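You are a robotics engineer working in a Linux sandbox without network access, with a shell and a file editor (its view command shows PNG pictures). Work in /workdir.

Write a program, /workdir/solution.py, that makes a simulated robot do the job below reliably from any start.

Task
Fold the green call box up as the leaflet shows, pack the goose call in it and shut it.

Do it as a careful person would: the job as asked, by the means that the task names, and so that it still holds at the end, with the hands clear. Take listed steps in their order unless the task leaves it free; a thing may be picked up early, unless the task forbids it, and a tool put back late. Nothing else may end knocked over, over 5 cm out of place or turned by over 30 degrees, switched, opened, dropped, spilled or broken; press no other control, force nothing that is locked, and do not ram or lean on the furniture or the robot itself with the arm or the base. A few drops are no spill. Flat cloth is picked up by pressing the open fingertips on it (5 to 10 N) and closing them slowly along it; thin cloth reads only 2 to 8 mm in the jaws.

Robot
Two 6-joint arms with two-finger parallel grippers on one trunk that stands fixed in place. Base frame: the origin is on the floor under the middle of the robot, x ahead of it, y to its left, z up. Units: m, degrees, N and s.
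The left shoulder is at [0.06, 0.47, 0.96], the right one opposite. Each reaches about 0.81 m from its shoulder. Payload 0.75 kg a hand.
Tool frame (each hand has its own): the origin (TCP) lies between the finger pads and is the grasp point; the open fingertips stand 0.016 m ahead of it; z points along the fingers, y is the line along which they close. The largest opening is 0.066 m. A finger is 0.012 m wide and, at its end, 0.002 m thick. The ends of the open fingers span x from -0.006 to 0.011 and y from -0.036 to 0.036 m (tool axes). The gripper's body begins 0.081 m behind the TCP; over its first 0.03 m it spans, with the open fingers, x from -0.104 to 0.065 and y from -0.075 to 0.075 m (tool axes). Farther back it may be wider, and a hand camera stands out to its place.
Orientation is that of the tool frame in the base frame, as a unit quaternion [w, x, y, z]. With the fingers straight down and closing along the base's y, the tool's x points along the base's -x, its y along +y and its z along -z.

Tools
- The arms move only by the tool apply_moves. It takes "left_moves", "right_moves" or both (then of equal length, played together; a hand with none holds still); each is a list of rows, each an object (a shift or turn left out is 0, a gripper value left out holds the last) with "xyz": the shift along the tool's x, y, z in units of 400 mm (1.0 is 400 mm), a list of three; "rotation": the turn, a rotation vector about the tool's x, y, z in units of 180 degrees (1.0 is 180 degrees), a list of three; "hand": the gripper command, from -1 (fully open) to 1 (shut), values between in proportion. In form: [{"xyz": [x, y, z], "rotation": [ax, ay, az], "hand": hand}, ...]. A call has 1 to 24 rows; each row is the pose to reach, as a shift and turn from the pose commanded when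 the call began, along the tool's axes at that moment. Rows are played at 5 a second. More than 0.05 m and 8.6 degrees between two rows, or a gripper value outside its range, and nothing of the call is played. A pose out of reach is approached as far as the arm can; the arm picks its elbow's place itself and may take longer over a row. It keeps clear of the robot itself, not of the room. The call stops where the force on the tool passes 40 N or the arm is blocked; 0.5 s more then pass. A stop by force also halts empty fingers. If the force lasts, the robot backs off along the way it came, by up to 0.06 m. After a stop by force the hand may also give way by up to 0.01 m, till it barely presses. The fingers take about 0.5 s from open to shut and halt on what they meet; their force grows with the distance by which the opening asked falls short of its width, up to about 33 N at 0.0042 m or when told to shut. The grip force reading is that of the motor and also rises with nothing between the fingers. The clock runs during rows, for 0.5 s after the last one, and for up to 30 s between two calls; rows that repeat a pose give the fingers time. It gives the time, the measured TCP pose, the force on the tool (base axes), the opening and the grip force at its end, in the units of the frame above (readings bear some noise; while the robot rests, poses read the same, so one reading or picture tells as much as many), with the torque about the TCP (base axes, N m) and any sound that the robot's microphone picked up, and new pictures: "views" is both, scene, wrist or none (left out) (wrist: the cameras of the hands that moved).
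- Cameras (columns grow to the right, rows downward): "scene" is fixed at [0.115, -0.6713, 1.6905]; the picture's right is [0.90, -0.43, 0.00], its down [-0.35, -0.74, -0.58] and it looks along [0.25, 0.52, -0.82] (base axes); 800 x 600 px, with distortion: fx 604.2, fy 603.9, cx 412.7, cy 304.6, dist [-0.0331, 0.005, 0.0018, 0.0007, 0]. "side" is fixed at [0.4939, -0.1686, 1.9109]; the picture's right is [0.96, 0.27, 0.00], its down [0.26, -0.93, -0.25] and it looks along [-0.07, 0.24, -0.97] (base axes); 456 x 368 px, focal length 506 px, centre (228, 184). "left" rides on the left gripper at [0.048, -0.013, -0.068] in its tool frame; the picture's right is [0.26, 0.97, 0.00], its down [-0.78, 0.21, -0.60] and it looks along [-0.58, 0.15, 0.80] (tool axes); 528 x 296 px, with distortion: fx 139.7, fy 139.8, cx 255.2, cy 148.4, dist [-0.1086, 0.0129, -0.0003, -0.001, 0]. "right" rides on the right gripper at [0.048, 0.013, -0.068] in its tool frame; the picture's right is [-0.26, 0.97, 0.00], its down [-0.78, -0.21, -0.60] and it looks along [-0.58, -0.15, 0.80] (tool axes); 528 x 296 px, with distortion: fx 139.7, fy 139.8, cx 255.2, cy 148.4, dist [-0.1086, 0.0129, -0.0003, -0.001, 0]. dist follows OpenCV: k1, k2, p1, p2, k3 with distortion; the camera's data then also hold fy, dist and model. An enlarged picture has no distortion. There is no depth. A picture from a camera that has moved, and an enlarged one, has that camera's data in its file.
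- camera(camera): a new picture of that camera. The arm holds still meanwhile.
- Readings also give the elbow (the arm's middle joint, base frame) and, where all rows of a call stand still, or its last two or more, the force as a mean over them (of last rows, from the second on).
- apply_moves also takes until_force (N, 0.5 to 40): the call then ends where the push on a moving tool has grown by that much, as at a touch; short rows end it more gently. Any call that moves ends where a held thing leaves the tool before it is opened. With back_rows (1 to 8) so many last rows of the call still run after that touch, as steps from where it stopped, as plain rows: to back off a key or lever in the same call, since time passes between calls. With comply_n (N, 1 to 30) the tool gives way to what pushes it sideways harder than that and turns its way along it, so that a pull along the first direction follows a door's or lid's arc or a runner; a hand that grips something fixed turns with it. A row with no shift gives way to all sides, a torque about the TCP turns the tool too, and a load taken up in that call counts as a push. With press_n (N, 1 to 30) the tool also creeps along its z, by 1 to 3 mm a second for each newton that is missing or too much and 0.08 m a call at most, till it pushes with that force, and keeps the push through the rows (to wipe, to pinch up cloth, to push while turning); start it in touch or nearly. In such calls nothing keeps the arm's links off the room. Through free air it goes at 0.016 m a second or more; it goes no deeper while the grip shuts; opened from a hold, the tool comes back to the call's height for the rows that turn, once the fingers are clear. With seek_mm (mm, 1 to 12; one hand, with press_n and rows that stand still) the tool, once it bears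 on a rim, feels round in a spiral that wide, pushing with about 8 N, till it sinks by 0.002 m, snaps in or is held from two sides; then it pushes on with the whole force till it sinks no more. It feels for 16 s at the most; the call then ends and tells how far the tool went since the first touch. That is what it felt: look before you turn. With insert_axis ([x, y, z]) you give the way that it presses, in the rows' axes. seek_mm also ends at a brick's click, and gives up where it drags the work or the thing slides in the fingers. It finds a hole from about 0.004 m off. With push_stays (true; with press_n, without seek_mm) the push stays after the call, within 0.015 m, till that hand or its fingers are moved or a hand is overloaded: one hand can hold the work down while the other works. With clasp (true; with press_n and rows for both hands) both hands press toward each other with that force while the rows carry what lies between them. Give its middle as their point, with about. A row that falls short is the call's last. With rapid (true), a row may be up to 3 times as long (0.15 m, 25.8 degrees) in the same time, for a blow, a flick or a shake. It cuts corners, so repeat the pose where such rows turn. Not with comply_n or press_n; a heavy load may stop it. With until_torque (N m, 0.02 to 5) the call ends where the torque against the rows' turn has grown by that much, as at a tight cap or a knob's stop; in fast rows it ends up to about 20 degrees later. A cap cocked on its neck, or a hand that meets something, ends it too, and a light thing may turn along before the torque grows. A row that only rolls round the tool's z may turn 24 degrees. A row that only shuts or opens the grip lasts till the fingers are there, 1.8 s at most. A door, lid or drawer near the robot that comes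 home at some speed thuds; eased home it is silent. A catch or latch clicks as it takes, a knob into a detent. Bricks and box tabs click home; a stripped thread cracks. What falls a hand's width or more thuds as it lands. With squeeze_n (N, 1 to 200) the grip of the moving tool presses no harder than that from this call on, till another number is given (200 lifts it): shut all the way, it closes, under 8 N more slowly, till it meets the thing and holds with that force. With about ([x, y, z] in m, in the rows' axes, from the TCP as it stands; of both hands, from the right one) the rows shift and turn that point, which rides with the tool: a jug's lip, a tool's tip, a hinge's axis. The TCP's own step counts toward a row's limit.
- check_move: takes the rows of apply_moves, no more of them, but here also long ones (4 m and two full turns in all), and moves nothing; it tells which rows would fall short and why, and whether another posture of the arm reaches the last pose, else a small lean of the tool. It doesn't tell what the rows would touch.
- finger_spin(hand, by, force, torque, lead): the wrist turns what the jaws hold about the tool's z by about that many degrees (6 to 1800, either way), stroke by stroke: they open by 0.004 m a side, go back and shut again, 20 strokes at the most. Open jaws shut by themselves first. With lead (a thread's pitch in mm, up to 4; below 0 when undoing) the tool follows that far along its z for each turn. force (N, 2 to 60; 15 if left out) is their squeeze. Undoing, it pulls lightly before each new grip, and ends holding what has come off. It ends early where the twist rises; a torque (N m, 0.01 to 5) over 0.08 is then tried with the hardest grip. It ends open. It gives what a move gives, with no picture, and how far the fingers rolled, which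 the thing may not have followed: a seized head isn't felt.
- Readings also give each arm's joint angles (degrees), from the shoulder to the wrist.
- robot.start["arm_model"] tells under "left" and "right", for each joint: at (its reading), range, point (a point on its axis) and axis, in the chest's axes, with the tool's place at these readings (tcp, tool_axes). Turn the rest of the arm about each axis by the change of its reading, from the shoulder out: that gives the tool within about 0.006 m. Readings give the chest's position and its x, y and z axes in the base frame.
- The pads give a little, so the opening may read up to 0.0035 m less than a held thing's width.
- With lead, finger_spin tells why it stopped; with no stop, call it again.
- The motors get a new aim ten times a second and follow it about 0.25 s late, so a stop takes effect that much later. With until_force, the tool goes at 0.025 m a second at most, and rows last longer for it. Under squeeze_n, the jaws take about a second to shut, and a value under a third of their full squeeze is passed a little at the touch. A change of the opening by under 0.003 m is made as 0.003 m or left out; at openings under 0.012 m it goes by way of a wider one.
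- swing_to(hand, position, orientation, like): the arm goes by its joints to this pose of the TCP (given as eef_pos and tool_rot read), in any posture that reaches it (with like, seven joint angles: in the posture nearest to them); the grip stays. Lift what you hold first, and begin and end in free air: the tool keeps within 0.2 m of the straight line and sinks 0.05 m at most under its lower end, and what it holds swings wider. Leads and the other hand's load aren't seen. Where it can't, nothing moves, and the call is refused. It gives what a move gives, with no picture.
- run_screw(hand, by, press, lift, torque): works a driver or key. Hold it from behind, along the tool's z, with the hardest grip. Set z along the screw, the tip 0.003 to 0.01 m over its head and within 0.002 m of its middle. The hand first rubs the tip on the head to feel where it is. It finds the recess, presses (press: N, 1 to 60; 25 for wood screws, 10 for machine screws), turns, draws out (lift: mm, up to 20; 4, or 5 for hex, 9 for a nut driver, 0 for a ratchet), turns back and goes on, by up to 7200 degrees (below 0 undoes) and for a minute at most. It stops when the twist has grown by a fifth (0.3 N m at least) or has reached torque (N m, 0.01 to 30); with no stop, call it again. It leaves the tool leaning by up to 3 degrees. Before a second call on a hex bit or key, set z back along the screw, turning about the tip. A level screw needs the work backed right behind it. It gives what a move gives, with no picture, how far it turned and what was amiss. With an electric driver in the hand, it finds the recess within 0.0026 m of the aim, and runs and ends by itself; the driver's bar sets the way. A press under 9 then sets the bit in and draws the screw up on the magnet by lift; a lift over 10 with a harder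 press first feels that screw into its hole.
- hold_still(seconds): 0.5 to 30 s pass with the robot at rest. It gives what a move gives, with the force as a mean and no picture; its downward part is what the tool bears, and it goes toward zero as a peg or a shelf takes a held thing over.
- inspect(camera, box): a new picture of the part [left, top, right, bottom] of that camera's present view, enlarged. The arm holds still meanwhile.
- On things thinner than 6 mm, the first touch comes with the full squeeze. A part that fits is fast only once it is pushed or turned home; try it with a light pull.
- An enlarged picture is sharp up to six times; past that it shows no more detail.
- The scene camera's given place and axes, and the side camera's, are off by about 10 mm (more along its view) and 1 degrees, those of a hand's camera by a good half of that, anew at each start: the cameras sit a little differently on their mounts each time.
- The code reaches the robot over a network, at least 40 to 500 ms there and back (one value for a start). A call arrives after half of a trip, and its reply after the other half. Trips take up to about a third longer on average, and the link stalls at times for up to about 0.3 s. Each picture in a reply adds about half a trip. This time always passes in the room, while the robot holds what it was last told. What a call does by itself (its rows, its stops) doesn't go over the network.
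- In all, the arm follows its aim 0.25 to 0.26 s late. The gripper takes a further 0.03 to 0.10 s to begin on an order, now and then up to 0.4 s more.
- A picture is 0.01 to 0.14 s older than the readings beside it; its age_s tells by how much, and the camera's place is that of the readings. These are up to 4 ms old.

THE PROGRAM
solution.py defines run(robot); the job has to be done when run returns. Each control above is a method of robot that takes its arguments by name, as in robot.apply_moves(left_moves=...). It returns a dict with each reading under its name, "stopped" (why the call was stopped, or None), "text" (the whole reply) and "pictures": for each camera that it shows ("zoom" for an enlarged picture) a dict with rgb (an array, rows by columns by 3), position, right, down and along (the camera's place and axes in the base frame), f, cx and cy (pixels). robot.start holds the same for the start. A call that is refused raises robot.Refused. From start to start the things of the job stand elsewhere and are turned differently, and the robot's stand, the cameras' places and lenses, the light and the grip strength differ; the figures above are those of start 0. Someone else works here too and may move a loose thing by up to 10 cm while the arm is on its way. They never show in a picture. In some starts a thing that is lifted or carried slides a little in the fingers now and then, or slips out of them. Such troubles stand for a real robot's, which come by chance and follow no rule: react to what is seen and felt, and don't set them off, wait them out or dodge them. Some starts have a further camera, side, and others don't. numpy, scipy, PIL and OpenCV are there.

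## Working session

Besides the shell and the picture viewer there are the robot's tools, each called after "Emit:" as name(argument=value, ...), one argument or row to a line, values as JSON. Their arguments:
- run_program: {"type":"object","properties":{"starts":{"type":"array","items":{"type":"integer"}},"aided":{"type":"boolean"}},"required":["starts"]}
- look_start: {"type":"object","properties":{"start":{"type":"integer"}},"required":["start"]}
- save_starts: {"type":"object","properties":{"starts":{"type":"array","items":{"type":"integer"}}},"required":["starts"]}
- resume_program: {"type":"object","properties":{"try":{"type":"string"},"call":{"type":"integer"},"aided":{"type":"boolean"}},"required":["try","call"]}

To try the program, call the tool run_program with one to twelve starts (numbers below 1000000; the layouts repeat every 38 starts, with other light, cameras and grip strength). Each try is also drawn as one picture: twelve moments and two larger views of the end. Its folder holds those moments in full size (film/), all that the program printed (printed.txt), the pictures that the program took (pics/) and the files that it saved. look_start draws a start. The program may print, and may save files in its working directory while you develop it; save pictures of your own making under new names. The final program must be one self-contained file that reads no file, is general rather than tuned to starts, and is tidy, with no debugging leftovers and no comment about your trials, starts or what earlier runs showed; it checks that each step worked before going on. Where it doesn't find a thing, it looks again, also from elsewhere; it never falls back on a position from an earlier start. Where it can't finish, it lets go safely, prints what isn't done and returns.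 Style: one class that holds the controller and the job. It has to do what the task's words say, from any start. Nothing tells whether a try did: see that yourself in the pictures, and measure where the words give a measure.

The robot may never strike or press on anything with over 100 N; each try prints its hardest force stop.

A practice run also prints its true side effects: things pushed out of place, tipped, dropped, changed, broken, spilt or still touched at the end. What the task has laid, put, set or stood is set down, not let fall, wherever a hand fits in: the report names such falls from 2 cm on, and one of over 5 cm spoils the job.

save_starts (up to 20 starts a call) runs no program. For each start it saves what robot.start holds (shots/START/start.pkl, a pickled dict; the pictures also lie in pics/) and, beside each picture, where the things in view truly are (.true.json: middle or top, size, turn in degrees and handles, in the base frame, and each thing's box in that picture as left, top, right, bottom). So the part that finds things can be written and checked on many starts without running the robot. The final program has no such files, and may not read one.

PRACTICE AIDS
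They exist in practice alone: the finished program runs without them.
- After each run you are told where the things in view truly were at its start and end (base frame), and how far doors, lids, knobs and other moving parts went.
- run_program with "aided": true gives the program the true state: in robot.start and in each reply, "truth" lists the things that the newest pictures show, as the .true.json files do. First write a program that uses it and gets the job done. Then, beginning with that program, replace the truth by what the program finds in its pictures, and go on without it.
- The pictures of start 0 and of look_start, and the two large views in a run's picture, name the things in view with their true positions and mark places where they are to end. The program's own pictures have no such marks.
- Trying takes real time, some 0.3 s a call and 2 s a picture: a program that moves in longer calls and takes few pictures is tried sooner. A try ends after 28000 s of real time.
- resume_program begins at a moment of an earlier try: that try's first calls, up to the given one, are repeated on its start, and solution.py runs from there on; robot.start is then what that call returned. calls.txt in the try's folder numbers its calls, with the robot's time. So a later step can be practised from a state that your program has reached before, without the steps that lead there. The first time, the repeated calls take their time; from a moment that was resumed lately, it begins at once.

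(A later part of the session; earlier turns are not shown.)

Emit:
run_program(
  starts=[41,43,45,40],
  aided=true,
)

```text
start 41: the program ran to its end; ended at 563 s after 324 calls; force stops 7, the hardest at 47 N; side effects: none; picture: runs/059_start41/film.png
truly, at the start (base frame, m): green call box middle [0.311, 0.082, 0.742], turned -67.0 degrees; goose call middle [0.415, -0.133, 0.757], turned 36.0 degrees; green call box inside top [0.315, 0.083, 0.743], turned -67.0 degrees; green call box right wall top middle [0.376, -0.068, 0.741], turned to -0.0 degrees (shut 90.0, open 0.0); green call box right inner wall middle [0.389, -0.098, 0.741], turned to -0.0 degrees (shut 90.0, open 0.0); green call box right outer wall middle [0.362, -0.037, 0.742], turned to -0.0 degrees (shut 90.0, open 0.0); green call box right front ear middle [0.284, -0.058, 0.742], turned to -0.0 degrees (shut 90.0, open 0.0); green call box right back ear middle [0.432, 0.006, 0.741], turned to 0.0 degrees (shut 90.0, open 0.0); green call box back wall middle [0.387, 0.114, 0.741], turned to 0.0 degrees (shut 90.0, open 0.0); green call box left back ear middle [0.339, 0.221, 0.741], turned to 0.0 degrees (shut 90.0, open 0.0); green call box left outer wall middle [0.26, 0.2, 0.742], turned to -0.0 degrees (shut 90.0, open 0.0); green call box left wall top middle [0.247, 0.231, 0.742], turned to -0.0 degrees (shut 90.0, open 0.0); green call box front wall middle [0.236, 0.049, 0.742], turned to -0.0 degrees (shut 90.0, open 0.0); green call box left front ear middle [0.191, 0.158, 0.742], turned to -0.0 degrees (shut 90.0, open 0.0); green call box left lid wing middle [0.417, 0.246, 0.741], turned to 0.0 degrees (shut 90.0, open 0.0); green call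 box lid middle [0.46, 0.146, 0.741], turned to -0.0 degrees (shut 90.0, open 0.0)
truly, at the end (base frame, m): green call box middle [0.402, -0.038, 0.741], turned -101.0 degrees; goose call middle [0.577, -0.272, 0.756], turned 90.0 degrees; green call box inside top [0.406, -0.039, 0.743], turned -101.0 degrees; green call box right inner wall middle [0.364, -0.23, 0.742], turned to 0.3 degrees (shut 90.0, open 0.0); green call box right lid wing middle [0.444, -0.158, 0.852], turned to 0.2 degrees (shut 90.0, open 0.0); green call box right wall top middle [0.37, -0.198, 0.742], turned to 0.7 degrees (shut 90.0, open 0.0); green call box right outer wall middle [0.377, -0.165, 0.742], turned to 0.1 degrees (shut 90.0, open 0.0); green call box right back ear middle [0.415, -0.135, 0.773], turned to 97.7 degrees (shut 90.0, open 0.0); green call box right front ear middle [0.355, -0.12, 0.771], turned to 103.1 degrees (shut 90.0, open 0.0); green call box left wall top middle [0.433, 0.116, 0.765], turned to 40.0 degrees (shut 90.0, open 0.0); green call box left inner wall middle [0.429, 0.098, 0.789], turned to 73.5 degrees (shut 90.0, open 0.0); green call box tuck flap middle [0.476, -0.053, 0.928], turned to 0.3 degrees (shut 90.0, open 0.0); green call box lid middle [0.465, -0.051, 0.852], turned to -3.2 degrees (shut 90.0, open 0.0); green call box left outer wall middle [0.427, 0.087, 0.752], turned to 19.3 degrees (shut 90.0, open 0.0); green call box left lid wing middle [0.487, 0.056, 0.852], turned to -1.2 degrees (shut 90.0, open 0.0); green call box left front ear middle [0.391, 0.056, 0.771], turned to 101.4 degrees (shut 90.0, open 0.0)
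truly, parts that move: green call box right wall top turns from 90 (shut) to 0 (open) degrees: -0 at the start, -0.1 to 0.8 on the way, 0.7 at the end; green call box right inner wall turns from 90 (shut) to 0 (open) degrees: -0 at the start, -0.1 to 0.3 on the way, 0.3 at the end; green call box right outer wall turns from 90 (shut) to 0 (open) degrees: -0 at the start, -0 to 12.8 on the way, 0.1 at the end; green call box right front ear turns from 90 (shut) to 0 (open) degrees: -0 at the start, -34.4 to 172 on the way, 103.1 at the end; green call box right back ear turns from 90 (shut) to 0 (open) degrees: 0 at the start, -17.2 to 163.5 on the way, 97.7 at the end; green call box back wall turns from 90 (shut) to 0 (open) degrees: 0 at the start, 0 to 143.8 on the way, 84.7 at the end; green call box left back ear turns from 90 (shut) to 0 (open) degrees: 0 at the start, -17.2 to 165.6 on the way, 87.3 at the end; green call box left outer wall turns from 90 (shut) to 0 (open) degrees: -0 at the start, -0.2 to 90.8 on the way, 19.3 at the end
Not done: lock the left side, lock the right side, fold the wings and the flap, pack the call, shut the lid (three attempts did not do it).

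start 43: the program ran to its end; ended at 745 s after 385 calls; force stops 7, the hardest at 51 N; side effects: none; picture: runs/059_start43/film.png
truly, at the start (base frame, m): green call box middle [0.363, 0.003, 0.741], turned -84.0 degrees; goose call middle [0.444, -0.218, 0.756], turned 47.0 degrees; green call box inside top [0.367, 0.003, 0.743], turned -84.0 degrees; green call box right inner wall middle [0.384, -0.192, 0.741], turned to -0.0 degrees (shut 90.0, open 0.0); green call box right wall top middle [0.381, -0.159, 0.741], turned to -0.0 degrees (shut 90.0, open 0.0); green call box right outer wall middle [0.377, -0.126, 0.741], turned to -0.0 degrees (shut 90.0, open 0.0); green call box right front ear middle [0.296, -0.123, 0.741], turned to -0.0 degrees (shut 90.0, open 0.0); green call box right back ear middle [0.456, -0.105, 0.741], turned to 0.0 degrees (shut 90.0, open 0.0); green call box right lid wing middle [0.536, -0.088, 0.741], turned to 0.0 degrees (shut 90.0, open 0.0); green call box left outer wall middle [0.349, 0.131, 0.742], turned to 0.0 degrees (shut 90.0, open 0.0); green call box front wall middle [0.282, -0.006, 0.741], turned to 0.0 degrees (shut 90.0, open 0.0); green call box left wall top middle [0.345, 0.164, 0.742], turned to -0.0 degrees (shut 90.0, open 0.0); green call box left front ear middle [0.27, 0.111, 0.741], turned to -0.0 degrees (shut 90.0, open 0.0); green call box back wall middle [0.445, 0.012, 0.741], turned to -0.0 degrees (shut 90.0, open 0.0); green call box left inner wall middle [0.341, 0.197, 0.742], turned to -0.0 degrees (shut 90.0, open 0.0); green call box left back ear middle [0.43, 0.128, 0.741], turned to 0.0 degrees (shut 90.0, open 0.0)
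truly, at the end (base frame, m): green call box middle [0.325, -0.215, 0.804], turned 93.0 degrees; green call box inside top [0.329, -0.214, 0.803], turned 93.0 degrees; green call box left outer wall middle [0.329, -0.313, 0.772], turned to 89.6 degrees (shut 90.0, open 0.0); green call box left inner wall middle [0.328, -0.305, 0.772], turned to 88.8 degrees (shut 90.0, open 0.0); green call box left wall top middle [0.328, -0.309, 0.742], turned to 90.5 degrees (shut 90.0, open 0.0); green call box back wall middle [0.375, -0.212, 0.773], turned to 91.2 degrees (shut 90.0, open 0.0); green call box front wall middle [0.273, -0.216, 0.774], turned to 89.1 degrees (shut 90.0, open 0.0); green call box lid middle [0.324, -0.214, 0.743], turned to 88.2 degrees (shut 90.0, open 0.0); green call box right outer wall middle [0.32, -0.115, 0.775], turned to 87.6 degrees (shut 90.0, open 0.0); green call box right wall top middle [0.32, -0.116, 0.743], turned to 67.2 degrees (shut 90.0, open 0.0)
truly, parts that move: green call box right inner wall turns from 90 (shut) to 0 (open) degrees: -0 at the start, -0.1 to 111.1 on the way, 94.8 at the end; green call box right wall top turns from 90 (shut) to 0 (open) degrees: -0 at the start, -0.1 to 98.6 on the way, 67.2 at the end; green call box right outer wall turns from 90 (shut) to 0 (open) degrees: -0 at the start, -0 to 90.6 on the way, 87.6 at the end; green call box right front ear turns from 90 (shut) to 0 (open) degrees: -0 at the start, -32.5 to 172 on the way, 89.5 at the end; green call box right back ear turns from 90 (shut) to 0 (open) degrees: 0 at the start, -15.8 to 163.6 on the way, 89.5 at the end; green call box right lid wing turns from 90 (shut) to 0 (open) degrees: 0 at the start, 0 to 165.7 on the way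, 115.8 at the end; green call box left outer wall turns from 90 (shut) to 0 (open) degrees: 0 at the start, 0 to 90.8 on the way, 89.6 at the end; green call box front wall turns from 90 (shut) to 0 (open) degrees: 0 at the start, 0 to 149.5 on the way, 89.1 at the end
Not done: shut the lid (stopped in row 5 (right hand): the force on the tool passed its limit at 51 N (the readings are from after the stop); the commanded pose is now the measured one).

start 45: the program ran to its end; ended at 726 s after 351 calls; force stops 3, the hardest at 40 N; side effects: none; picture: runs/059_start45/film.png
truly, at the start (base frame, m): green call box middle [0.353, 0.168, 0.741], turned -74.0 degrees; goose call middle [0.483, -0.144, 0.756], turned 145.0 degrees; green call box inside top [0.357, 0.169, 0.743], turned -74.0 degrees; green call box left back ear middle [0.398, 0.303, 0.741], turned to 0.0 degrees (shut 90.0, open 0.0); green call box left wall top middle [0.308, 0.324, 0.741], turned to -0.0 degrees (shut 90.0, open 0.0); green call box left outer wall middle [0.317, 0.292, 0.741], turned to -0.0 degrees (shut 90.0, open 0.0); green call box left inner wall middle [0.299, 0.356, 0.741], turned to -0.0 degrees (shut 90.0, open 0.0); green call box left lid wing middle [0.479, 0.317, 0.741], turned to 0.0 degrees (shut 90.0, open 0.0); green call box right inner wall middle [0.406, -0.021, 0.741], turned to -0.0 degrees (shut 90.0, open 0.0); green call box back wall middle [0.432, 0.19, 0.741], turned to -0.0 degrees (shut 90.0, open 0.0); green call box right wall top middle [0.397, 0.011, 0.741], turned to -0.0 degrees (shut 90.0, open 0.0); green call box right front ear middle [0.308, 0.032, 0.741], turned to -0.0 degrees (shut 90.0, open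 0.0); green call box left front ear middle [0.243, 0.258, 0.741], turned to -0.0 degrees (shut 90.0, open 0.0); green call box lid middle [0.509, 0.212, 0.741], turned to -0.0 degrees (shut 90.0, open 0.0); green call box right outer wall middle [0.388, 0.044, 0.741], turned to -0.0 degrees (shut 90.0, open 0.0); green call box front wall middle [0.274, 0.145, 0.741], turned to 0.0 degrees (shut 90.0, open 0.0)
truly, at the end (base frame, m): green call box right wall top middle [0.356, -0.076, 0.802], turned to 93.6 degrees (shut 90.0, open 0.0); green call box left wall top middle [0.356, 0.114, 0.802], turned to 93.0 degrees (shut 90.0, open 0.0); green call box right outer wall middle [0.356, -0.079, 0.772], turned to 89.6 degrees (shut 90.0, open 0.0); green call box left outer wall middle [0.356, 0.118, 0.772], turned to 89.6 degrees (shut 90.0, open 0.0); green call box right inner wall middle [0.356, -0.072, 0.772], turned to 85.7 degrees (shut 90.0, open 0.0); green call box left inner wall middle [0.356, 0.11, 0.772], turned to 86.3 degrees (shut 90.0, open 0.0); green call box lid middle [0.356, 0.019, 0.8], turned to 91.5 degrees (shut 90.0, open 0.0); green call box front wall middle [0.304, 0.019, 0.772], turned to 89.2 degrees (shut 90.0, open 0.0); green call box back wall middle [0.407, 0.019, 0.772], turned to 91.2 degrees (shut 90.0, open 0.0); leaflet middle [0.726, 0.239, 0.873], turned -85.0 degrees
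truly, parts that move: green call box left back ear turns from 90 (shut) to 0 (open) degrees: 0 at the start, -20.4 to 160.2 on the way, 89.5 at the end; green call box left wall top turns from 90 (shut) to 0 (open) degrees: -0 at the start, -0 to 98 on the way, 93 at the end; green call box left outer wall turns from 90 (shut) to 0 (open) degrees: -0 at the start, -0 to 90.8 on the way, 89.6 at the end; green call box left inner wall turns from 90 (shut) to 0 (open) degrees: -0 at the start, -0 to 112.2 on the way, 86.3 at the end; green call box left lid wing turns from 90 (shut) to 0 (open) degrees: 0 at the start, 0 to 156.2 on the way, 91.9 at the end; green call box right inner wall turns from 90 (shut) to 0 (open) degrees: -0 at the start, -0 to 111.6 on the way, 85.7 at the end; green call box back wall turns from 90 (shut) to 0 (open) degrees: -0 at the start, -0.1 to 145 on the way, 91.2 at the end; green call box right wall top turns from 90 (shut) to 0 (open) degrees: -0 at the start, -1 to 98.8 on the way, 93.6 at the end
The box is folded, packed and shut.

start 40: the program ran to its end; ended at 769 s after 369 calls; force stops 4, the hardest at 40 N; side effects: none; picture: runs/059_start40/film.png
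truly, at the start (base frame, m): green call box middle [0.263, 0.156, 0.741], turned -91.0 degrees; goose call middle [0.381, -0.222, 0.756], turned -96.0 degrees; green call box inside top [0.267, 0.156, 0.743], turned -91.0 degrees; green call box right inner wall middle [0.26, -0.04, 0.741], turned to -0.0 degrees (shut 90.0, open 0.0); green call box right wall top middle [0.26, -0.007, 0.741], turned to -0.0 degrees (shut 90.0, open 0.0); green call box right outer wall middle [0.261, 0.027, 0.741], turned to -0.0 degrees (shut 90.0, open 0.0); green call box right back ear middle [0.342, 0.037, 0.741], turned to 0.0 degrees (shut 90.0, open 0.0); green call box left back ear middle [0.346, 0.272, 0.741], turned to 0.0 degrees (shut 90.0, open 0.0); green call box back wall middle [0.345, 0.154, 0.741], turned to -0.0 degrees (shut 90.0, open 0.0); green call box left lid wing middle [0.427, 0.262, 0.741], turned to 0.0 degrees (shut 90.0, open 0.0); green call box right front ear middle [0.181, 0.04, 0.741], turned to -0.0 degrees (shut 90.0, open 0.0); green call box left outer wall middle [0.265, 0.285, 0.741], turned to -0.0 degrees (shut 90.0, open 0.0); green call box lid middle [0.425, 0.153, 0.741], turned to -0.0 degrees (shut 90.0, open 0.0); green call box left wall top middle [0.266, 0.319, 0.741], turned to -0.0 degrees (shut 90.0, open 0.0); green call box right lid wing middle [0.424, 0.044, 0.741], turned to 0.0 degrees (shut 90.0, open 0.0); green call box left inner wall middle [0.266, 0.352, 0.741], turned to -0.0 degrees (shut 90.0, open 0.0)
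truly, at the end (base frame, m): green call box right wall top middle [0.354, -0.082, 0.803], turned to 82.8 degrees (shut 90.0, open 0.0); green call box left wall top middle [0.357, 0.108, 0.803], turned to 82.5 degrees (shut 90.0, open 0.0); green call box right outer wall middle [0.354, -0.085, 0.772], turned to 89.6 degrees (shut 90.0, open 0.0); green call box left outer wall middle [0.357, 0.112, 0.772], turned to 89.6 degrees (shut 90.0, open 0.0); green call box right inner wall middle [0.354, -0.078, 0.774], turned to 96.4 degrees (shut 90.0, open 0.0); green call box right lid wing middle [0.355, -0.071, 0.778], turned to 97.5 degrees (shut 90.0, open 0.0); green call box left inner wall middle [0.357, 0.105, 0.774], turned to 96.7 degrees (shut 90.0, open 0.0); green call box lid middle [0.356, 0.013, 0.8], turned to 91.5 degrees (shut 90.0, open 0.0); green call box front wall middle [0.303, 0.014, 0.772], turned to 89.2 degrees (shut 90.0, open 0.0); green call box back wall middle [0.406, 0.012, 0.772], turned to 91.2 degrees (shut 90.0, open 0.0); leaflet middle [0.69, 0.152, 0.873], turned -86.0 degrees
truly, parts that move: green call box right inner wall turns from 90 (shut) to 0 (open) degrees: -0 at the start, -0 to 111.1 on the way, 96.4 at the end; green call box right wall top turns from 90 (shut) to 0 (open) degrees: -0 at the start, -0.2 to 98.4 on the way, 82.8 at the end; green call box right outer wall turns from 90 (shut) to 0 (open) degrees: -0 at the start, -0 to 90.5 on the way, 89.6 at the end; green call box right back ear turns from 90 (shut) to 0 (open) degrees: 0 at the start, -17.4 to 161.8 on the way, 89.5 at the end; green call box left back ear turns from 90 (shut) to 0 (open) degrees: 0 at the start, -17.4 to 160.3 on the way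, 89.5 at the end; green call box back wall turns from 90 (shut) to 0 (open) degrees: -0 at the start, -0 to 143.9 on the way, 91.2 at the end; green call box left lid wing turns from 90 (shut) to 0 (open) degrees: 0 at the start, 0 to 155.6 on the way, 91.5 at the end; green call box right front ear turns from 90 (shut) to 0 (open) degrees: -0 at the start, -32 to 172 on the way, 89.5 at the end
The box is folded, packed and shut.
```

```bash
cd /workdir && dev/sum.sh 059
```

```text
runs/059_start40
  cal 44 box=(263,156,741,-1) call=(381,-222,756,-96)
  parked 54 call=(579,-277,756,-90)
  loose 112 box=(338,58,742,92) F=28 Lid=12
  walls 137 box=(338,55,741,92) F=89 B=84 Lid=-5 T=5 Lfe=-16 Rfe=-16 Lbe=-6 Rbe=-6 bears 3.1 look1.00{'front':(166,89,7)}
  faced 146 box=(387,-4,741,1) look0.88{'front':(165,87,3)}
  earsL 170 box=(386,-6,741,1) F=74 B=70 Lfe=103 Lbe=96
  earsR 194 box=(385,-5,741,1) Rfe=103 Rbe=96
  sideL 229 box=(407,-1,741,-11) F=90 B=91 Lfe=90 Lbe=90 Li=85 Lo=90 Lt=94 #212stop #217stop #217click look0.88
  sideR 260 box=(400,0,741,10) Rfe=90 Rbe=90 Ro=90 Rt=95 Ri=85 #243stop #248stop #248click
  failedwings 297 box=(337,-2,741,3) T=60 Li=96 Lt=83 Rt=83 Ri=96 Lw=30 Rw=4 #281stop #284stop WITHDRAW look0.74{'lefttop':(94,83,4),'leftinner':(86,96,4),'rightinner':(86,96,4)} FAILED-wings
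  wings 334 box=(358,14,741,0) T=65 Lw=92 Rw=98 look0.76{'lefttop':(95,83,4),'leftinner':(86,96,4),'rightinner':(86,96,4)}
  packed 346 box=(355,13,741,-1) call=(372,11,759,-90) T=52
  shut 369 call=(373,11,759,-90) Lid=92 T=88 look0.91{'lid':(125,92,2),'lefttop':(97,82,3),'leftinner':(86,97,3),'rightinner':(86,96,4)}
  END 
runs/059_start41
  cal 44 box=(311,82,742,23) call=(415,-133,757,36,1)
  parked 54 call=(577,-272,756,90)
  loose 117 box=(338,54,742,95) F=30 Lid=11 #93stop
  walls 142 box=(340,53,741,95) F=90 B=84 Lid=-4 Lfe=-17 Rfe=-17 Lbe=-6 Rbe=-6 bears 3.6
  faced 151 box=(383,1,741,1) look0.83
  earsL 175 box=(383,2,741,1) F=75 B=70 Lfe=103 Lbe=98
  earsR 199 Rfe=103 Rbe=98
  failedsideL 238 box=(403,0,741,-10) F=89 B=90 Lfe=90 Lbe=90 Li=103 Lo=90 Lt=76 #217stop #228stop look0.96{'lefttop':(51,76,3),'leftinner':(49,103,3)} FAILED-sideL
  failedsideL 279 box=(402,7,741,-10) B=85 Li=66 Lo=52 Lt=43 #259stop #264stop #269stop look0.91{'leftinner':(48,66,3)} FAILED-sideL
  failedsideL 318 box=(402,-38,741,-11) B=92 Lfe=101 Li=74 Lo=19 #295stop look1.02{'lefttop':(55,40,2),'leftinner':(59,74,2)} FAILED-sideL
  END B=85 WITHDRAW
Not done: lock the left side, lock the right side, fold the wings and the flap, pack the call, shut the lid (three attempts did not do it).
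runs/059_start43
  cal 44 box=(363,3,741,6) call=(444,-218,756,47)
  parked 54 box=(363,2,742,6) call=(575,-275,756,91)
  loose 153 box=(337,51,741,94) F=27 Lid=12 #117stop
  walls 178 box=(337,49,742,94) F=89 B=84 Lid=-6 T=12 Lfe=-16 Rfe=-16 bears 3.6 look1.00{'front':(177,89,9)}
  faced 187 box=(386,-1,741,0) look0.96{'front':(175,86,4)}
  earsL 211 box=(386,-1,742,0) F=73 B=70 Lfe=103 Lbe=96
  earsR 235 box=(385,-1,741,0) Rfe=103 Rbe=98
  sideL 270 box=(404,-2,741,-10) F=90 B=91 Lfe=90 Lbe=90 Li=86 Lo=90 Lt=94 #253stop #258stop #258click
  sideR 301 box=(400,-1,741,11) Rfe=90 Rbe=90 Ro=90 Rt=95 Ri=85 #284stop #289stop #289click
  wings 338 box=(354,17,741,0) T=58 Lw=92 Rw=98 look0.80
  packed 350 box=(350,16,741,0) call=(360,11,759,92) T=51
  END box=(325,-215,804,183,179) call=(340,-308,825,-86,129) Lid=88 T=90 Lt=90 Rt=67 Ri=98 Rw=115 #374stop #377stop look0.00 WITHDRAW
Not done: shut the lid (stopped in row 5 (right hand): the force on the tool passed its limit at 51 N (the readings are from after the stop); the commanded pose is now the measured one).
runs/059_start45
  cal 44 box=(353,168,741,16) call=(483,-144,756,145)
  parked 54 call=(582,-275,756,90)
  failedwalls 78 box=(305,120,742,55) look0.88 #62stop #65stop WITHDRAW FAILED-walls
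  loose 137 box=(338,53,742,94) F=27 Lid=10 look0.89 look0.88
  walls 162 box=(340,54,741,94) F=89 B=84 Lid=-16 Lfe=-16 Rfe=-16 Lbe=-8 Rbe=-8 bears 2.3 look0.73{'lid':(-5,-16,3)}
  faced 171 box=(386,0,741,1) look0.74
  earsL 195 F=74 B=69 Lfe=103 Lbe=96 look0.79
  earsR 219 Rfe=103 Rbe=95 look0.78
  sideL 249 box=(404,-4,742,-9) F=90 B=91 Lfe=90 Rfe=99 Lbe=90 Li=84 Lo=90 Lt=95 #237stop #237click look0.78
  sideR 273 box=(400,3,741,12) Ri=86 Rt=94 Rfe=89 Ro=90 Rbe=90 #263click look0.77
  wings 310 box=(358,20,741,0) T=59 Lw=92 Rw=95 look0.77{'leftwing':(106,92,1)}
  packed 328 box=(355,20,741,0) call=(373,15,759,89)
  shut 351 box=(356,19,741,0) call=(373,14,759,89) Lid=92 T=88 look0.86{'leftwing':(106,92,20)}
  END 
```

View /workdir/runs/059_start43/film.png

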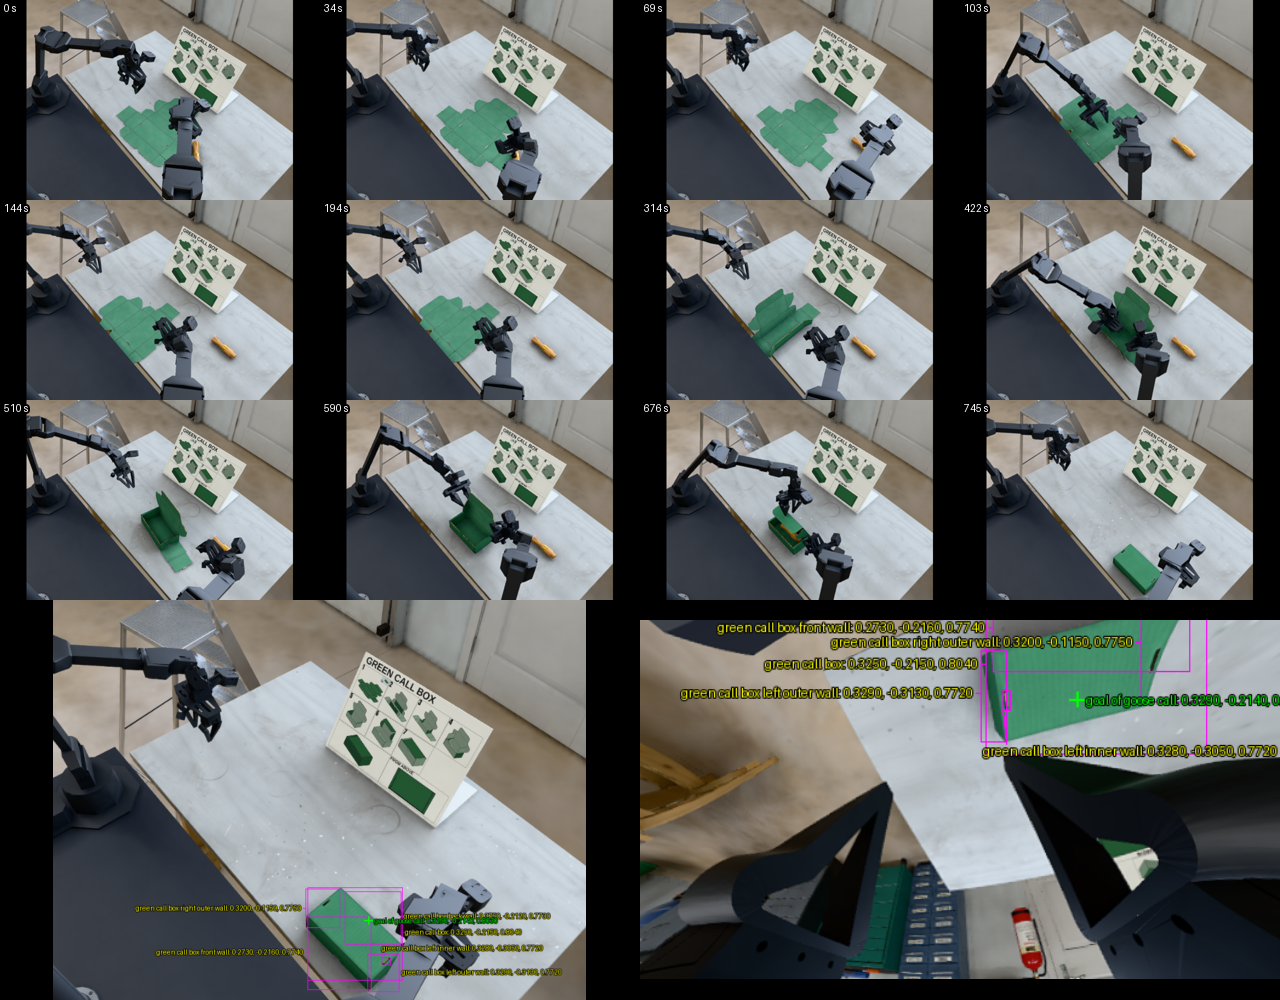

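```bash
cd /workdir && sed -n '/== packed/,$p' runs/059_start43/out.txt | cut -c1-330; echo; sed -n '/== earsR/,/failedsideL/p' runs/059_start41/out.txt | cut -c1-330
```

```text
== packed call 350 t=666
#351 L[30 39 223] e[-0 -1 1] F[-12 14 -4] R[1 130 85] e[1 0 -0] g0.0 |
#352 L[56 11 187] e[0 1 0] F[-16 18 -4] R[0 96 71] e[0 0 -1] g0.0 |
#353 R[0 96 66] e[0 0 1] g0.0 F[1 1 23] |
#354 L[67 12 163] e[0 1 -2] F[17 -19 2] | Lid=6 T=60 call=(360,11,759,93)
#355 L[31 11 142] e[-0 1 -1] F[15 -16 2] | B=91 Lid=21 T=74
#356 L[13 10 127] e[-3 0 -0] | Lid=37 T=90 call=(360,11,759,92)
#357 L[-1 9 114] e[-7 -1 -1] | B=90 Lid=51 T=104
#358 L[-11 9 101] e[-8 -1 -5] | B=89 Lid=66 T=110 box=(351,16,741,0) call=(361,11,759,92)
#359 L[-12 10 92] e[-5 0 -6] | B=88 Lid=74 box=(352,16,741,-1) call=(362,11,759,91)
#360 L[-11 12 86] e[-1 2 -3] | Lt=92 Lid=80 box=(353,16,741,-1) call=(363,11,759,91)
#361 L[-1 18 83] e[9 7 -4] | B=89 F=89 Lid=76 T=100
#362 L[1 20 75] e[13 9 -6] | B=91 Li=88 Lid=77
#363 L[-13 14 62] e[1 4 -8] | Lt=91 Lid=91 T=88 call=(362,11,759,91)
#364 L[-13 14 62] e[2 3 1] F[-7 19 23] | Lid=92
#365 | call=(363,10,759,91)
#366 L[-13 9 123] e[1 -1 2] R[-0 137 104] e[-0 1 -1] g0.0 | Ri=88 Rt=92 box=(351,-39,762,-1,12) call=(361,-40,780,92,12)
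#367 L[-13 395 204] e[-0 -0 -0] R[-24 397 206] e[1 -1 2] | Lw=89 Ri=86 Rw=97 Rt=93 box=(330,-431,831,-4,65) call=(348,-407,821,96,65)
#368 | box=(333,-436,835,-6,67) call=(347,-412,823,87,67)
#369 L[-15 249 176] e[-1 0 -0] R[-27 219 207] e[-3 -6 7] | Li=89 Lid=90 Ri=98 Rw=115 Rt=57 T=90 box=(330,-330,856,184,117) call=(340,-308,825,-86,129)
#374 L[-32 267 157] e[22 -29 20] R[-32 229 224] e[36 -45 61] | Ro=89 Rt=64 box=(330,-336,856,183,115) stopped in row 4 (right hand): the force on the tool passed its limit at 46 N (the readings are from after the
#375 | Rt=66 box=(330,-331,856,183,118)
#376 |
#377 L[-39 277 149] e[13 -19 12] R[-37 231 230] e[30 -42 66] | box=(330,-332,856,183,117) stopped in row 5 (right hand): the force on the tool passed its limit at 51 N (the readings are from after the
#378 | Lt=90 Lid=88 Ro=88 Rt=67 box=(325,-215,804,183,179)
#379 |
  look 0.00 [] {}
WITHDRAW
#380 |
#381 L[-46 340 248] e[1 1 0] |
#382 |
#383 R[-49 300 319] e[1 0 0] |
#384 L[-11 395 206] e[2 -0 2] |
#385 R[-25 397 206] e[1 -1 2] |

== earsR call 199 t=372
#200 L[-44 380 204] e[-0 -0 -0] R[-52 38 99] e[-0 -2 -1] |
#201 R[-53 40 31] e[-1 -0 -2] g1.8 | B=71 F=89 box=(381,2,741,1)
#202 R[-51 40 34] e[0 -0 -1] g1.8 | F=88 box=(398,1,743,-10,1)
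#203 L[3 267 71] e[0 2 2] g0.0 | box=(399,2,743,-11,1)
#204 L[2 255 17] e[-1 -0 -0] g0.0 R[-53 49 44] e[-2 -0 -1] g1.8 | F=89 Rbe=97 Ro=13 box=(395,-1,763,-10,13)
#205 L[3 204 17] e[-0 -1 -1] g0.0 | F=90 box=(396,-1,764,-10,13)
#206 R[-51 41 31] e[0 1 -2] g1.8 F[-3 6 17] | Li=8 Lo=12 Lt=8 Ro=1 Rt=1 box=(398,-1,742,-12)
#207 L[2 120 101] e[-1 -1 -1] | Li=5 Lo=74 Lt=6
#208 L[6 56 81] e[3 2 1] | Lfe=104 Li=11 Lo=91 Lt=59 box=(398,-1,741,-12)
#209 R[-51 39 102] e[1 -1 2] | Li=10 Ro=0 box=(398,-3,741,-12)
#210 R[-10 124 110] e[0 -1 0] g0.0 | Li=9 Lt=58 box=(398,-4,741,-12)
#211 R[23 77 72] e[-1 1 -0] g0.0 | box=(398,-5,741,-12)
#212 R[4 75 46] e[-7 -1 -4] g0.0 | B=91 Lfe=103 Li=8 Lw=-1 Lt=57 Rbe=102 box=(400,-6,741,-10)
#213 L[6 54 53] e[2 1 -1] | Li=44 Lo=89 Lt=75
#214 L[5 62 36] e[2 1 -1] | Lbe=95 Lfe=94 Li=68 Lo=88 Lt=78 box=(401,-6,741,-11)
#215 L[4 74 26] e[1 1 -0] | Lbe=89 Lfe=90 Li=89 Lo=89 Lt=77 box=(402,-6,741,-11)
#216 L[2 89 29] e[-2 -6 1] g8.3 F[11 -13 -11] | Lbe=90 Li=113 Lo=90 Lt=67 Ro=1 box=(402,-4,743,-10,1)
#217 L[2 90 25] e[-3 -5 8] g8.3 | Li=111 Lt=69 Rbe=100 Rfe=102 box=(401,-4,741,-10) stopped in row 6 (left hand): the force on the tool passed its limit at 40 N (the readings are from after the 
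#218 | Rbe=101 box=(401,-4,742,-10)
#219 | Rbe=100 box=(402,-4,742,-10)
#220 L[3 94 28] e[-2 -1 -2] | Li=107 Lt=67 Rbe=97 Rfe=101 Ro=2 box=(403,3,744,-11,2)
#221 L[6 95 28] e[0 -0 -0] g8.5 | Li=110 Lt=70 Rbe=98 Rfe=102 box=(404,1,744,-11,1)
#222 L[5 95 19] e[-0 0 2] g8.3 F[-7 5 34] | Li=109 Lt=72 Ro=1 box=(403,1,741,-11)
#223 L[5 95 29] e[0 0 -1] | B=90 Li=108 Lt=67 Rbe=100 Rfe=103 Ro=4 box=(404,4,748,-11,4)
#224 L[7 95 27] e[2 0 -1] g8.5 | Li=110 Lt=70 Rbe=101 Ro=3 box=(405,1,747,-11,3)
#225 L[4 97 15] e[-1 2 -2] g8.3 F[-1 -1 36] | Li=108 Lt=73 Rbe=98 Ro=1 box=(403,3,741,-10)
#226 L[5 96 31] e[0 1 1] | F=89 Li=106
#227 L[8 95 31] e[3 -0 3] g8.3 | Li=107 Ro=0 box=(403,0,742,-10)
#228 L[9 95 29] e[3 -0 12] g8.3 | Li=103 Lt=78 stopped in row 6 (left hand): the force on the tool passed its limit at 40 N (the readings are from after the 
#229 | box=(402,0,742,-10)
#230 | box=(404,0,742,-10)
#231 L[6 95 30] e[1 0 -0] | Lt=76 box=(403,0,741,-10)
#232 L[6 95 101] e[1 -0 1] |
#233 R[-10 124 109] e[-0 -1 -1] g0.0 |
#234 L[-59 177 200] e[-1 1 0] R[30 267 200] e[2 0 1] |
  look 0.96 [1.4 -1.1 0.1] {'left top': (51, 76, 3), 'left inner': (49, 103, 3), 'right back ear': (103, 98, 3)}
FAILED-sideL
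== failedsideL call 238 t=431
```

```bash
cd /workdir && sed -n '/== sideR/,/== failedwings/p' runs/059_start40/out.txt | cut -c1-330; echo; sed -n '/== parked/,/failedwalls/p' runs/059_start45/out.txt | cut -c1-330; cat dev/jq.py
```

```text
== sideR call 260 t=513
#261 L[-53 39 99] e[-2 -1 -1] |
#262 L[-53 41 31] e[-2 1 -2] g1.9 | B=90 box=(398,0,742,11)
#263 L[-52 40 31] e[-0 -0 -2] g1.9 F[4 -4 16] | box=(362,16,742,0)
#264 R[73 164 143] e[0 -1 -0] |
#265 R[59 71 120] e[-1 -1 -2] g1.9 | B=89 Li=86 Lid=-7 Rt=94
#266 R[58 71 119] e[-1 -1 -2] g1.9 | B=90 box=(362,16,741,0)
#267 L[-57 40 104] e[-0 -0 1] | box=(362,16,742,0)
#268 L[-25 359 202] e[-0 -1 -2] |
#269 L[79 172 112] e[0 -0 -2] |
#270 L[78 122 112] e[-0 -1 -2] |
#271 L[37 116 119] e[7 9 -2] | Lw=27 Lid=-8 box=(358,14,742,2)
#272 L[42 89 118] e[16 16 -3] | Lw=65 box=(356,13,742,3)
#273 L[68 76 117] e[21 23 -2] F[-8 16 6] | Lw=33 Lid=-1 box=(361,7,748,0,7)
#274 | Lid=0 box=(361,6,749,0,9)
#275 L[22 169 122] e[-1 -1 -0] | Lw=30 Lid=-1 Rw=1 box=(345,-2,748,2,7)
#276 L[4 209 243] e[0 -1 1] | box=(346,-2,748,2,8)
#277 L[46 23 250] e[-1 -2 1] | box=(346,-2,748,1,8)
#278 L[66 23 190] e[-1 -2 1] g1.9 F[-14 13 -1] | Lid=0 box=(348,-2,750,0,9)
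#279 L[66 24 180] e[-1 -1 2] g1.9 R[66 74 103] e[-6 2 -15] g1.9 | Lid=-5 T=56 box=(352,-1,753,0,13)
#280 L[66 22 153] e[-2 -3 2] g1.9 R[71 74 101] e[-6 2 -15] g1.9 | B=88 F=91 Lt=93 Lid=-15 T=116 box=(353,-1,749,0,8)
#281 L[55 33 174] e[13 7 -3] g2.1 R[42 64 118] e[-16 -8 -4] g17.3 | B=82 F=82 Li=95 Lt=85 Lid=1 Ri=94 Rw=19 Rt=85 T=108 box=(282,13,826,-1,42) stopped in row 5 (right hand): the arm was blocked; the commanded pose is now the measured one
#282 | Ri=95 Rw=18 T=107 box=(284,14,825,-1,41)
#283 | Rw=17 box=(284,16,824,-2,41)
#284 L[53 35 169] e[11 10 -7] g2.2 R[41 63 116] e[-18 -9 -7] g16.0 | Li=96 Lt=83 Lid=2 Ri=96 Rw=18 Rt=83 T=106 box=(279,15,822,-1,42) stopped in row 3 (right hand): the arm was blocked; the commanded pose is now the measured one
#285 | Rw=17 box=(281,16,822,-2,42)
#286 | B=88 F=89 Lid=-11 Rw=3 T=83 box=(329,16,758,-8,12)
WITHDRAW
#287 | B=89 box=(328,16,758,-7,13)
#288 L[-11 53 264] e[1 -1 2] | Rw=4 T=60 box=(320,16,760,-4,13)
#289 |
#290 R[49 138 194] e[1 0 -1] | Lid=-6 box=(337,-2,741,3)
#291 L[-24 360 203] e[0 -1 -1] |
#292 R[-25 400 204] e[-0 -0 0] |
#293 L[-17 207 199] e[0 0 -1] R[-16 245 200] e[1 0 -0] |
  look 0.74 [-1.1 1.9 -0.1] {'front': (95, 89, 1), 'left top': (94, 83, 4), 'left inner': (86, 96, 4), 'right top': (91, 83, 4), 'right inner': (86, 96, 4)}
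FAILED-wings
== failedwings call 297 t=592

== parked call 54 t=77
#55 L[105 198 203] e[0 0 3] R[-15 239 201] e[0 2 1] |
  look 0.88 [0.4 -1.2 -0.5] {'front': (6, 0, 1), 'right front ear': (-6, 0, 1)}
#60 L[238 41 72] e[0 -4 2] g0.0 R[-85 114 70] e[-5 -1 -0] g0.0 F[-12 12 1] |
#61 L[235 44 14] e[-3 -1 2] g0.0 R[-85 114 11] e[-4 -1 -1] g0.0 |
#62 L[129 131 6] e[174 -2 4] g0.0 R[-17 193 3] e[-64 -14 -0] g0.0 | box=(319,131,742,47) stopped in row 16 (right hand): the force on the tool passed its limit at 40 N (the readings are from after th
#63 |
#64 |
#65 L[82 146 5] e[129 12 -20] g0.0 R[2 195 3] e[-46 -12 -23] g0.0 | Ri=1 Rt=-1 box=(305,118,742,55) stopped in row 7 (right hand): the force on the tool passed its limit at 40 N (the readings are from after the
#66 |
#67 |
WITHDRAW
#68 |
#69 L[83 172 131] e[-0 0 0] | box=(305,120,742,55)
#70 |
#71 R[-12 216 132] e[1 1 3] |
#72 L[42 210 204] e[1 0 0] |
#73 R[-160 525 206] e[2 2 2] |
#74 L[106 200 199] e[1 2 -1] R[-14 237 198] e[1 -1 -2] |
  look 0.92 [0.0 0.1 -0.6] {}
FAILED-walls
== failedwalls call 78 t=110
exec(open('/workdir/dev/lib.py').read())
run=sorted(glob.glob('runs/'+sys.argv[1]+'*'))[0]; L=pickle.load(open(run+'/log.pkl','rb'))
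for n,name,k,r,cmd,goal,*_ in L:
    if int(sys.argv[2])<=n<=int(sys.argv[3]) and 'left_eef_pos' in r:
        for h in HANDS:
            if len(sys.argv)>4 and h[0]!=sys.argv[4]: continue
            q=np.delete(np.array(r[h+'_joint angles']),2); c=inverse(h,*cmd[h],q)
            print(n,h,'q',q,'q-cmd',q-c,'F',np.array(r[h+'_wrist_force']),'T',r[h+'_torque'],'gap',r[h+'_finger_gap'],r[h+'_gripper_force'],'goalgap %.0f'%goal[h][2])
```

```bash
cd /workdir && for s in 40 43 45; do echo == $s; sed -n '/== earsR/,/== sideR/p' runs/059_start$s/out.txt | grep -n "g[89]\.\|click\| [LR]t=[6-9]" | cut -c1-200 | cut -d: -f2-; done; python3 dev/jq.py 059_start41 215 231 l | cut -c1-260
```

```text
== 40
#201 R[-50 42 32] e[2 2 -1] g1.9 F[0 -1 16] | F=90 Li=6 Lo=12 Lt=7 Ro=1 Rt=1 box=(402,-5,742,-12)
#208 L[5 51 56] e[2 -1 2] | Lfe=108 Li=15 Lt=94
#209 L[5 61 37] e[2 -1 0] | Lbe=95 Lfe=95 Li=46 Lt=98 Rbe=100 box=(403,-10,741,-10)
#211 L[4 89 31] e[-1 -6 3] g8.2 | Lbe=90 Lfe=90 Li=112 Lt=68 Rbe=97 Rfe=100 Rt=0 box=(404,-8,742,-10)
#212 L[4 89 30] e[-1 -6 13] g8.3 | Li=107 Lt=73 box=(405,-8,741,-10) stopped in row 6 (left hand): the force on the tool passed its limit at 40 N (the readings are from after the 
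#213 | Lt=74 box=(405,-8,742,-10)
#215 L[4 96 27] e[-1 1 -3] | Li=103 Lt=76 Rbe=96 box=(405,-3,741,-10)
#216 L[6 95 28] e[1 0 -0] g8.3 | Lt=77 Rbe=95 box=(408,-2,742,-11,1)
#217 L[7 95 27] e[2 0 10] g8.3 | Li=100 Lt=80 box=(408,-2,742,-11) heard: click stopped in row 6 (left hand): the force on the tool passed its limit at 40 N (the readings are from after the 
#223 L[-6 83 64] e[-1 1 -1] g0.0 F[-3 2 16] | Li=85 Lt=94
#236 L[-51 42 31] e[0 2 -2] g1.9 | Ri=6 Ro=12 Rt=7 box=(401,4,742,12)
#239 R[5 54 54] e[2 2 -0] | Ri=14 Rt=98
#242 R[4 89 30] e[-1 -6 2] g8.2 F[9 -11 -9] | Rbe=90 Rfe=90 Ri=111 Rt=69 box=(400,3,742,11)
#243 R[4 89 30] e[-1 -6 13] g8.3 | Ri=107 Rt=73 box=(400,3,741,11) stopped in row 6 (right hand): the force on the tool passed its limit at 40 N (the readings are from after the
#246 R[2 95 25] e[-3 -0 -5] | Ri=102 Rt=78 box=(399,1,742,11)
#247 R[3 92 28] e[-2 -3 -0] g8.3 | box=(400,1,743,11)
#248 R[3 91 26] e[-2 -4 9] g8.3 | Ri=100 Rt=80 box=(400,1,742,11) heard: click stopped in row 6 (right hand): the force on the tool passed its limit at 40 N (the readings are from after the
#253 R[-6 83 64] e[-1 1 -1] g0.0 F[3 1 16] | Ri=85 Rt=95 box=(400,1,742,11,1)
== 43
#242 R[-50 42 31] e[1 2 -2] g1.9 | B=71 Li=6 Lo=13 Lt=7 Ro=1 Rt=1 box=(399,-4,742,-12)
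#249 L[6 54 53] e[3 2 -0] | B=91 Li=36 Lw=-2 Lo=89 Lt=81
#250 L[6 62 37] e[2 1 0] | Lbe=94 Lfe=92 Li=55 Lt=91 box=(403,-11,741,-10)
#251 L[4 70 28] e[1 -2 2] | Lbe=89 Lfe=90 Li=65 Lw=-1 Lt=96 Rbe=100 box=(403,-10,741,-9)
#252 L[4 91 30] e[-1 -4 2] g8.1 F[12 -12 -7] | Lbe=90 Li=110 Lo=90 Lt=70 Rbe=96 Rfe=102 Ro=1 box=(404,-6,742,-10)
#253 L[4 91 29] e[-1 -4 12] g8.1 | Rfe=101 box=(404,-6,741,-10) stopped in row 6 (left hand): the force on the tool passed its limit at 40 N (the readings are from after the 
#256 L[5 92 30] e[-0 -3 0] | Lbe=89 Li=98 Lo=89 Lt=74 box=(404,-2,743,-10,1)
#257 L[8 94 31] e[3 -1 3] g8.5 | Lbe=90 Li=110 Lo=90 Lt=70 Rbe=98 box=(406,-3,743,-11,1)
#258 L[7 94 24] e[2 -1 7] g8.5 | Li=99 Lt=82 box=(406,-3,742,-10) heard: click stopped in row 6 (left hand): the force on the tool passed its limit at 40 N (the readings are from after the 
#261 L[6 94 102] e[1 -1 2] | Li=98 Lt=81 box=(406,-3,741,-11)
#264 L[-5 83 64] e[-0 1 -1] g0.0 F[-3 0 16] | Li=86 Lt=94 box=(406,-3,742,-11)
#277 L[-51 41 31] e[1 1 -2] g1.9 F[0 3 18] | Ri=7 Ro=12 Rt=8 box=(399,1,742,12)
#278 R[2 119 102] e[-0 -2 1] | Ri=6 Ro=74 Rt=7
#279 R[6 56 81] e[3 2 1] | Ri=11 Ro=91 Rt=60 box=(399,1,741,12)
#280 R[6 55 53] e[2 2 -0] | Ri=12 Rt=99
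#283 R[3 92 30] e[-2 -3 2] g8.1 | Rbe=90 Rfe=90 Ri=111 Rt=69 box=(399,1,742,12)
#284 R[4 92 29] e[-1 -3 12] g8.1 | Ri=104 Rt=76 box=(399,2,741,12) stopped in row 6 (right hand): the force on the tool passed its limit at 40 N (the readings are from after the
#288 R[7 92 33] e[2 -3 5] g8.5 | Lt=93 Rt=78 box=(400,2,742,12)
#289 R[8 92 32] e[3 -3 15] g8.5 | Ri=98 Rt=83 box=(401,2,742,12) heard: click stopped in row 6 (right hand): the force on the tool passed its limit at 40 N (the readings are from after the
#292 R[6 93 102] e[1 -2 2] | Rt=82
#294 R[-7 83 64] e[-2 1 -1] g0.0 F[-6 2 17] | Ri=85 Rt=95
== 45
#226 R[-50 41 33] e[1 1 0] g1.8 F[0 2 18] | F=90 Li=7 Lo=12 Lt=7 Ro=1 box=(401,-3,742,-11)
#227 L[2 120 104] e[-1 -1 2] | Li=4 Lo=74 Lt=6 box=(401,-3,741,-11)
#233 L[5 52 55] e[2 -1 2] | Lfe=107 Li=13 Lt=96 Rbe=99
#234 L[4 60 37] e[1 -1 0] | F=91 Lbe=94 Lfe=93 Li=49 Lo=89 Lt=98
#236 L[4 88 31] e[-1 -7 3] g8.2 F[12 -15 -9] | Li=112 Lo=90 Lt=68 Rbe=95 Rfe=99 box=(405,-6,741,-9)
#237 L[4 88 29] e[-1 -7 12] g8.5 | Li=100 Lt=80 Rbe=94 heard: click stopped in row 6 (left hand): the force on the tool passed its limit at 40 N (the readings are from after the 
#243 L[-5 83 63] e[-0 1 -2] g0.0 F[-6 0 16] | Li=84 Lt=95 box=(405,-6,743,-9,1)
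#256 L[-51 42 31] e[1 2 -2] g1.8 | Ri=7 Ro=12 Rt=8 box=(401,4,742,13)
#257 R[1 118 101] e[-2 -3 -0] | Ri=6 Ro=74 Rt=7
#258 R[5 55 81] e[2 1 0] | Rbe=95 Ri=11 Ro=90 Rt=60 box=(401,4,741,13)
#259 R[4 53 52] e[1 0 -1] | Ri=13 Rt=99
#262 R[5 92 29] e[-0 -3 1] g8.2 F[11 -12 -7] | Rbe=90 Rfe=90 Ri=112 Rt=68 box=(402,5,742,13)
#263 R[5 91 27] e[0 -4 10] g8.4 F[-10 5 38] | Ri=100 Rt=80 box=(402,5,741,13) heard: click
#264 R[4 96 102] e[-1 1 2] | B=90 Lt=94 Ri=97 Rt=82 box=(400,3,742,12)
#266 R[-7 82 64] e[-2 -0 -1] g0.0 | Rbe=89 Ri=86 Rt=94 box=(400,3,741,12)
215 left q [ 53.8  38.6  92.1 -31.9  35.6  66.4] q-cmd [ 0.5  0.1 -0.3  0.6  0.1 -0.5] F [-0.1 -3.6  3.4] T [0.23, 0.03, 0.07] gap 0.027 0.9 goalgap 26
216 left q [ 53.6  37.7  93.2 -31.6  35.1  65.5] q-cmd [ 0.8  2.  -0.4  0.9  0.6 -0.1] F [  8.4 -14.8 -10.9] T [0.22, -0.05, 0.15] gap 0.0083 33.1 goalgap 0
217 left q [ 53.6  38.   93.7 -33.   34.2  67.2] q-cmd [ 0.8 -2.8 -0.8  0.1  0.8 -0.3] F [-2.2  3.5  1. ] T [-0.26, -0.27, -0.14] gap 0.0083 32.7 goalgap 0
218 left q [ 53.6  38.   93.5 -32.6  34.5  66.9] q-cmd [-0.   1.   0.4  0.4  0.2 -0.3] F [-2.3  3.5 -2.6] T [-0.25, -0.37, -0.07] gap 0.008 32.6 goalgap 0
219 left q [ 53.6  38.   93.5 -33.   34.5  67.2] q-cmd [-0.   1.   0.4 -0.   0.2  0. ] F [ 1.3 -2.1 -0.9] T [0.15, 0.14, 0.08] gap 0.008 32.5 goalgap 0
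220 left q [ 53.1  37.6  93.5 -31.5  35.2  65.4] q-cmd [ 0.3  2.2  0.4  0.2 -0.   0. ] F [ 1.1 -1.7 -8.5] T [-0.15, -0.13, -0.13] gap 0.0138 0.6 goalgap 16
221 left q [ 53.1  37.8  93.5 -32.6  34.9  65.9] q-cmd [ 0.3  0.3  0.4 -0.1  0.4 -0.2] F [-1.1  2.2  3.8] T [0.23, 0.13, 0.1] gap 0.0085 16.6 goalgap 0
222 left q [ 53.   38.7  93.8 -33.4  33.7  67.2] q-cmd [ 0.2 -2.8 -1.  -0.5  0.2 -0.3] F [-6.2  6.6 34.1] T [0.04, -0.14, -0.02] gap 0.0083 32.9 goalgap 0
223 left q [ 52.9  37.7  93.3 -31.6  35.2  65.3] q-cmd [ 0.1  2.3  0.7  0.1 -0.  -0.1] F [ 1.  -0.4 -8.1] T [-0.16, -0.1, -0.16] gap 0.0138 1.1 goalgap 16
224 left q [ 52.9  38.1  93.2 -32.4  34.8  65.2] q-cmd [ 0.1  0.6  0.6  0.1  0.3 -0.9] F [-4.1  4.4  2.8] T [0.5, 0.14, 0.15] gap 0.0085 32.9 goalgap 0
225 left q [ 52.9  39.1  94.  -33.8  33.6  67.9] q-cmd [ 0.1 -2.9 -1.  -1.   0.1  0.4] F [-1.6 -1.1 35.8] T [0.09, 0.19, 0.21] gap 0.0083 32.8 goalgap 0
226 left q [ 52.7  37.3  93.8 -31.6  34.8  65.3] q-cmd [-0.1  1.9  1.2  0.1 -0.4 -0.1] F [ 0.3  0.  -7.7] T [-0.17, -0.07, -0.12] gap 0.0163 0.0 goalgap 16
227 left q [ 52.8  37.5  93.5 -32.7  34.4  66.4] q-cmd [-0.   0.   0.9 -0.2 -0.1  0.3] F [-7.4 10.6  7.7] T [-0.3, -0.12, -0.07] gap 0.0083 32.8 goalgap 0
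228 left q [ 52.8  37.7  93.7 -33.4  34.   67. ] q-cmd [-0.  -4.3 -1.3 -0.6  0.5 -0.5] F [-1.7  2.1 -1.2] T [-0.2, -0.34, -0.14] gap 0.0083 32.8 goalgap 0
229 left q [ 52.8  37.7  93.5 -32.9  34.2  66.5] q-cmd [-0.   1.1  0.4  0.5  0.1 -0.5] F [-2.3  4.9 -1.6] T [-0.2, -0.06, -0.12] gap 0.0083 33.3 goalgap 0
230 left q [ 52.8  37.7  93.5 -33.5  34.1  67. ] q-cmd [-0.   1.1  0.4 -0.1 -0.   0. ] F [ 2.3 -1.5 -0.6] T [0.17, 0.07, 0.1] gap 0.0083 32.8 goalgap 0
231 left q [ 52.8  37.5  93.5 -31.6  34.8  65.3] q-cmd [-0.2  2.1  0.4  0.1 -0.4 -0.1] F [ 4.3 -5.8 -6.6] T [-0.23, 0.0, -0.06] gap 0.0163 0.0 goalgap 16
```

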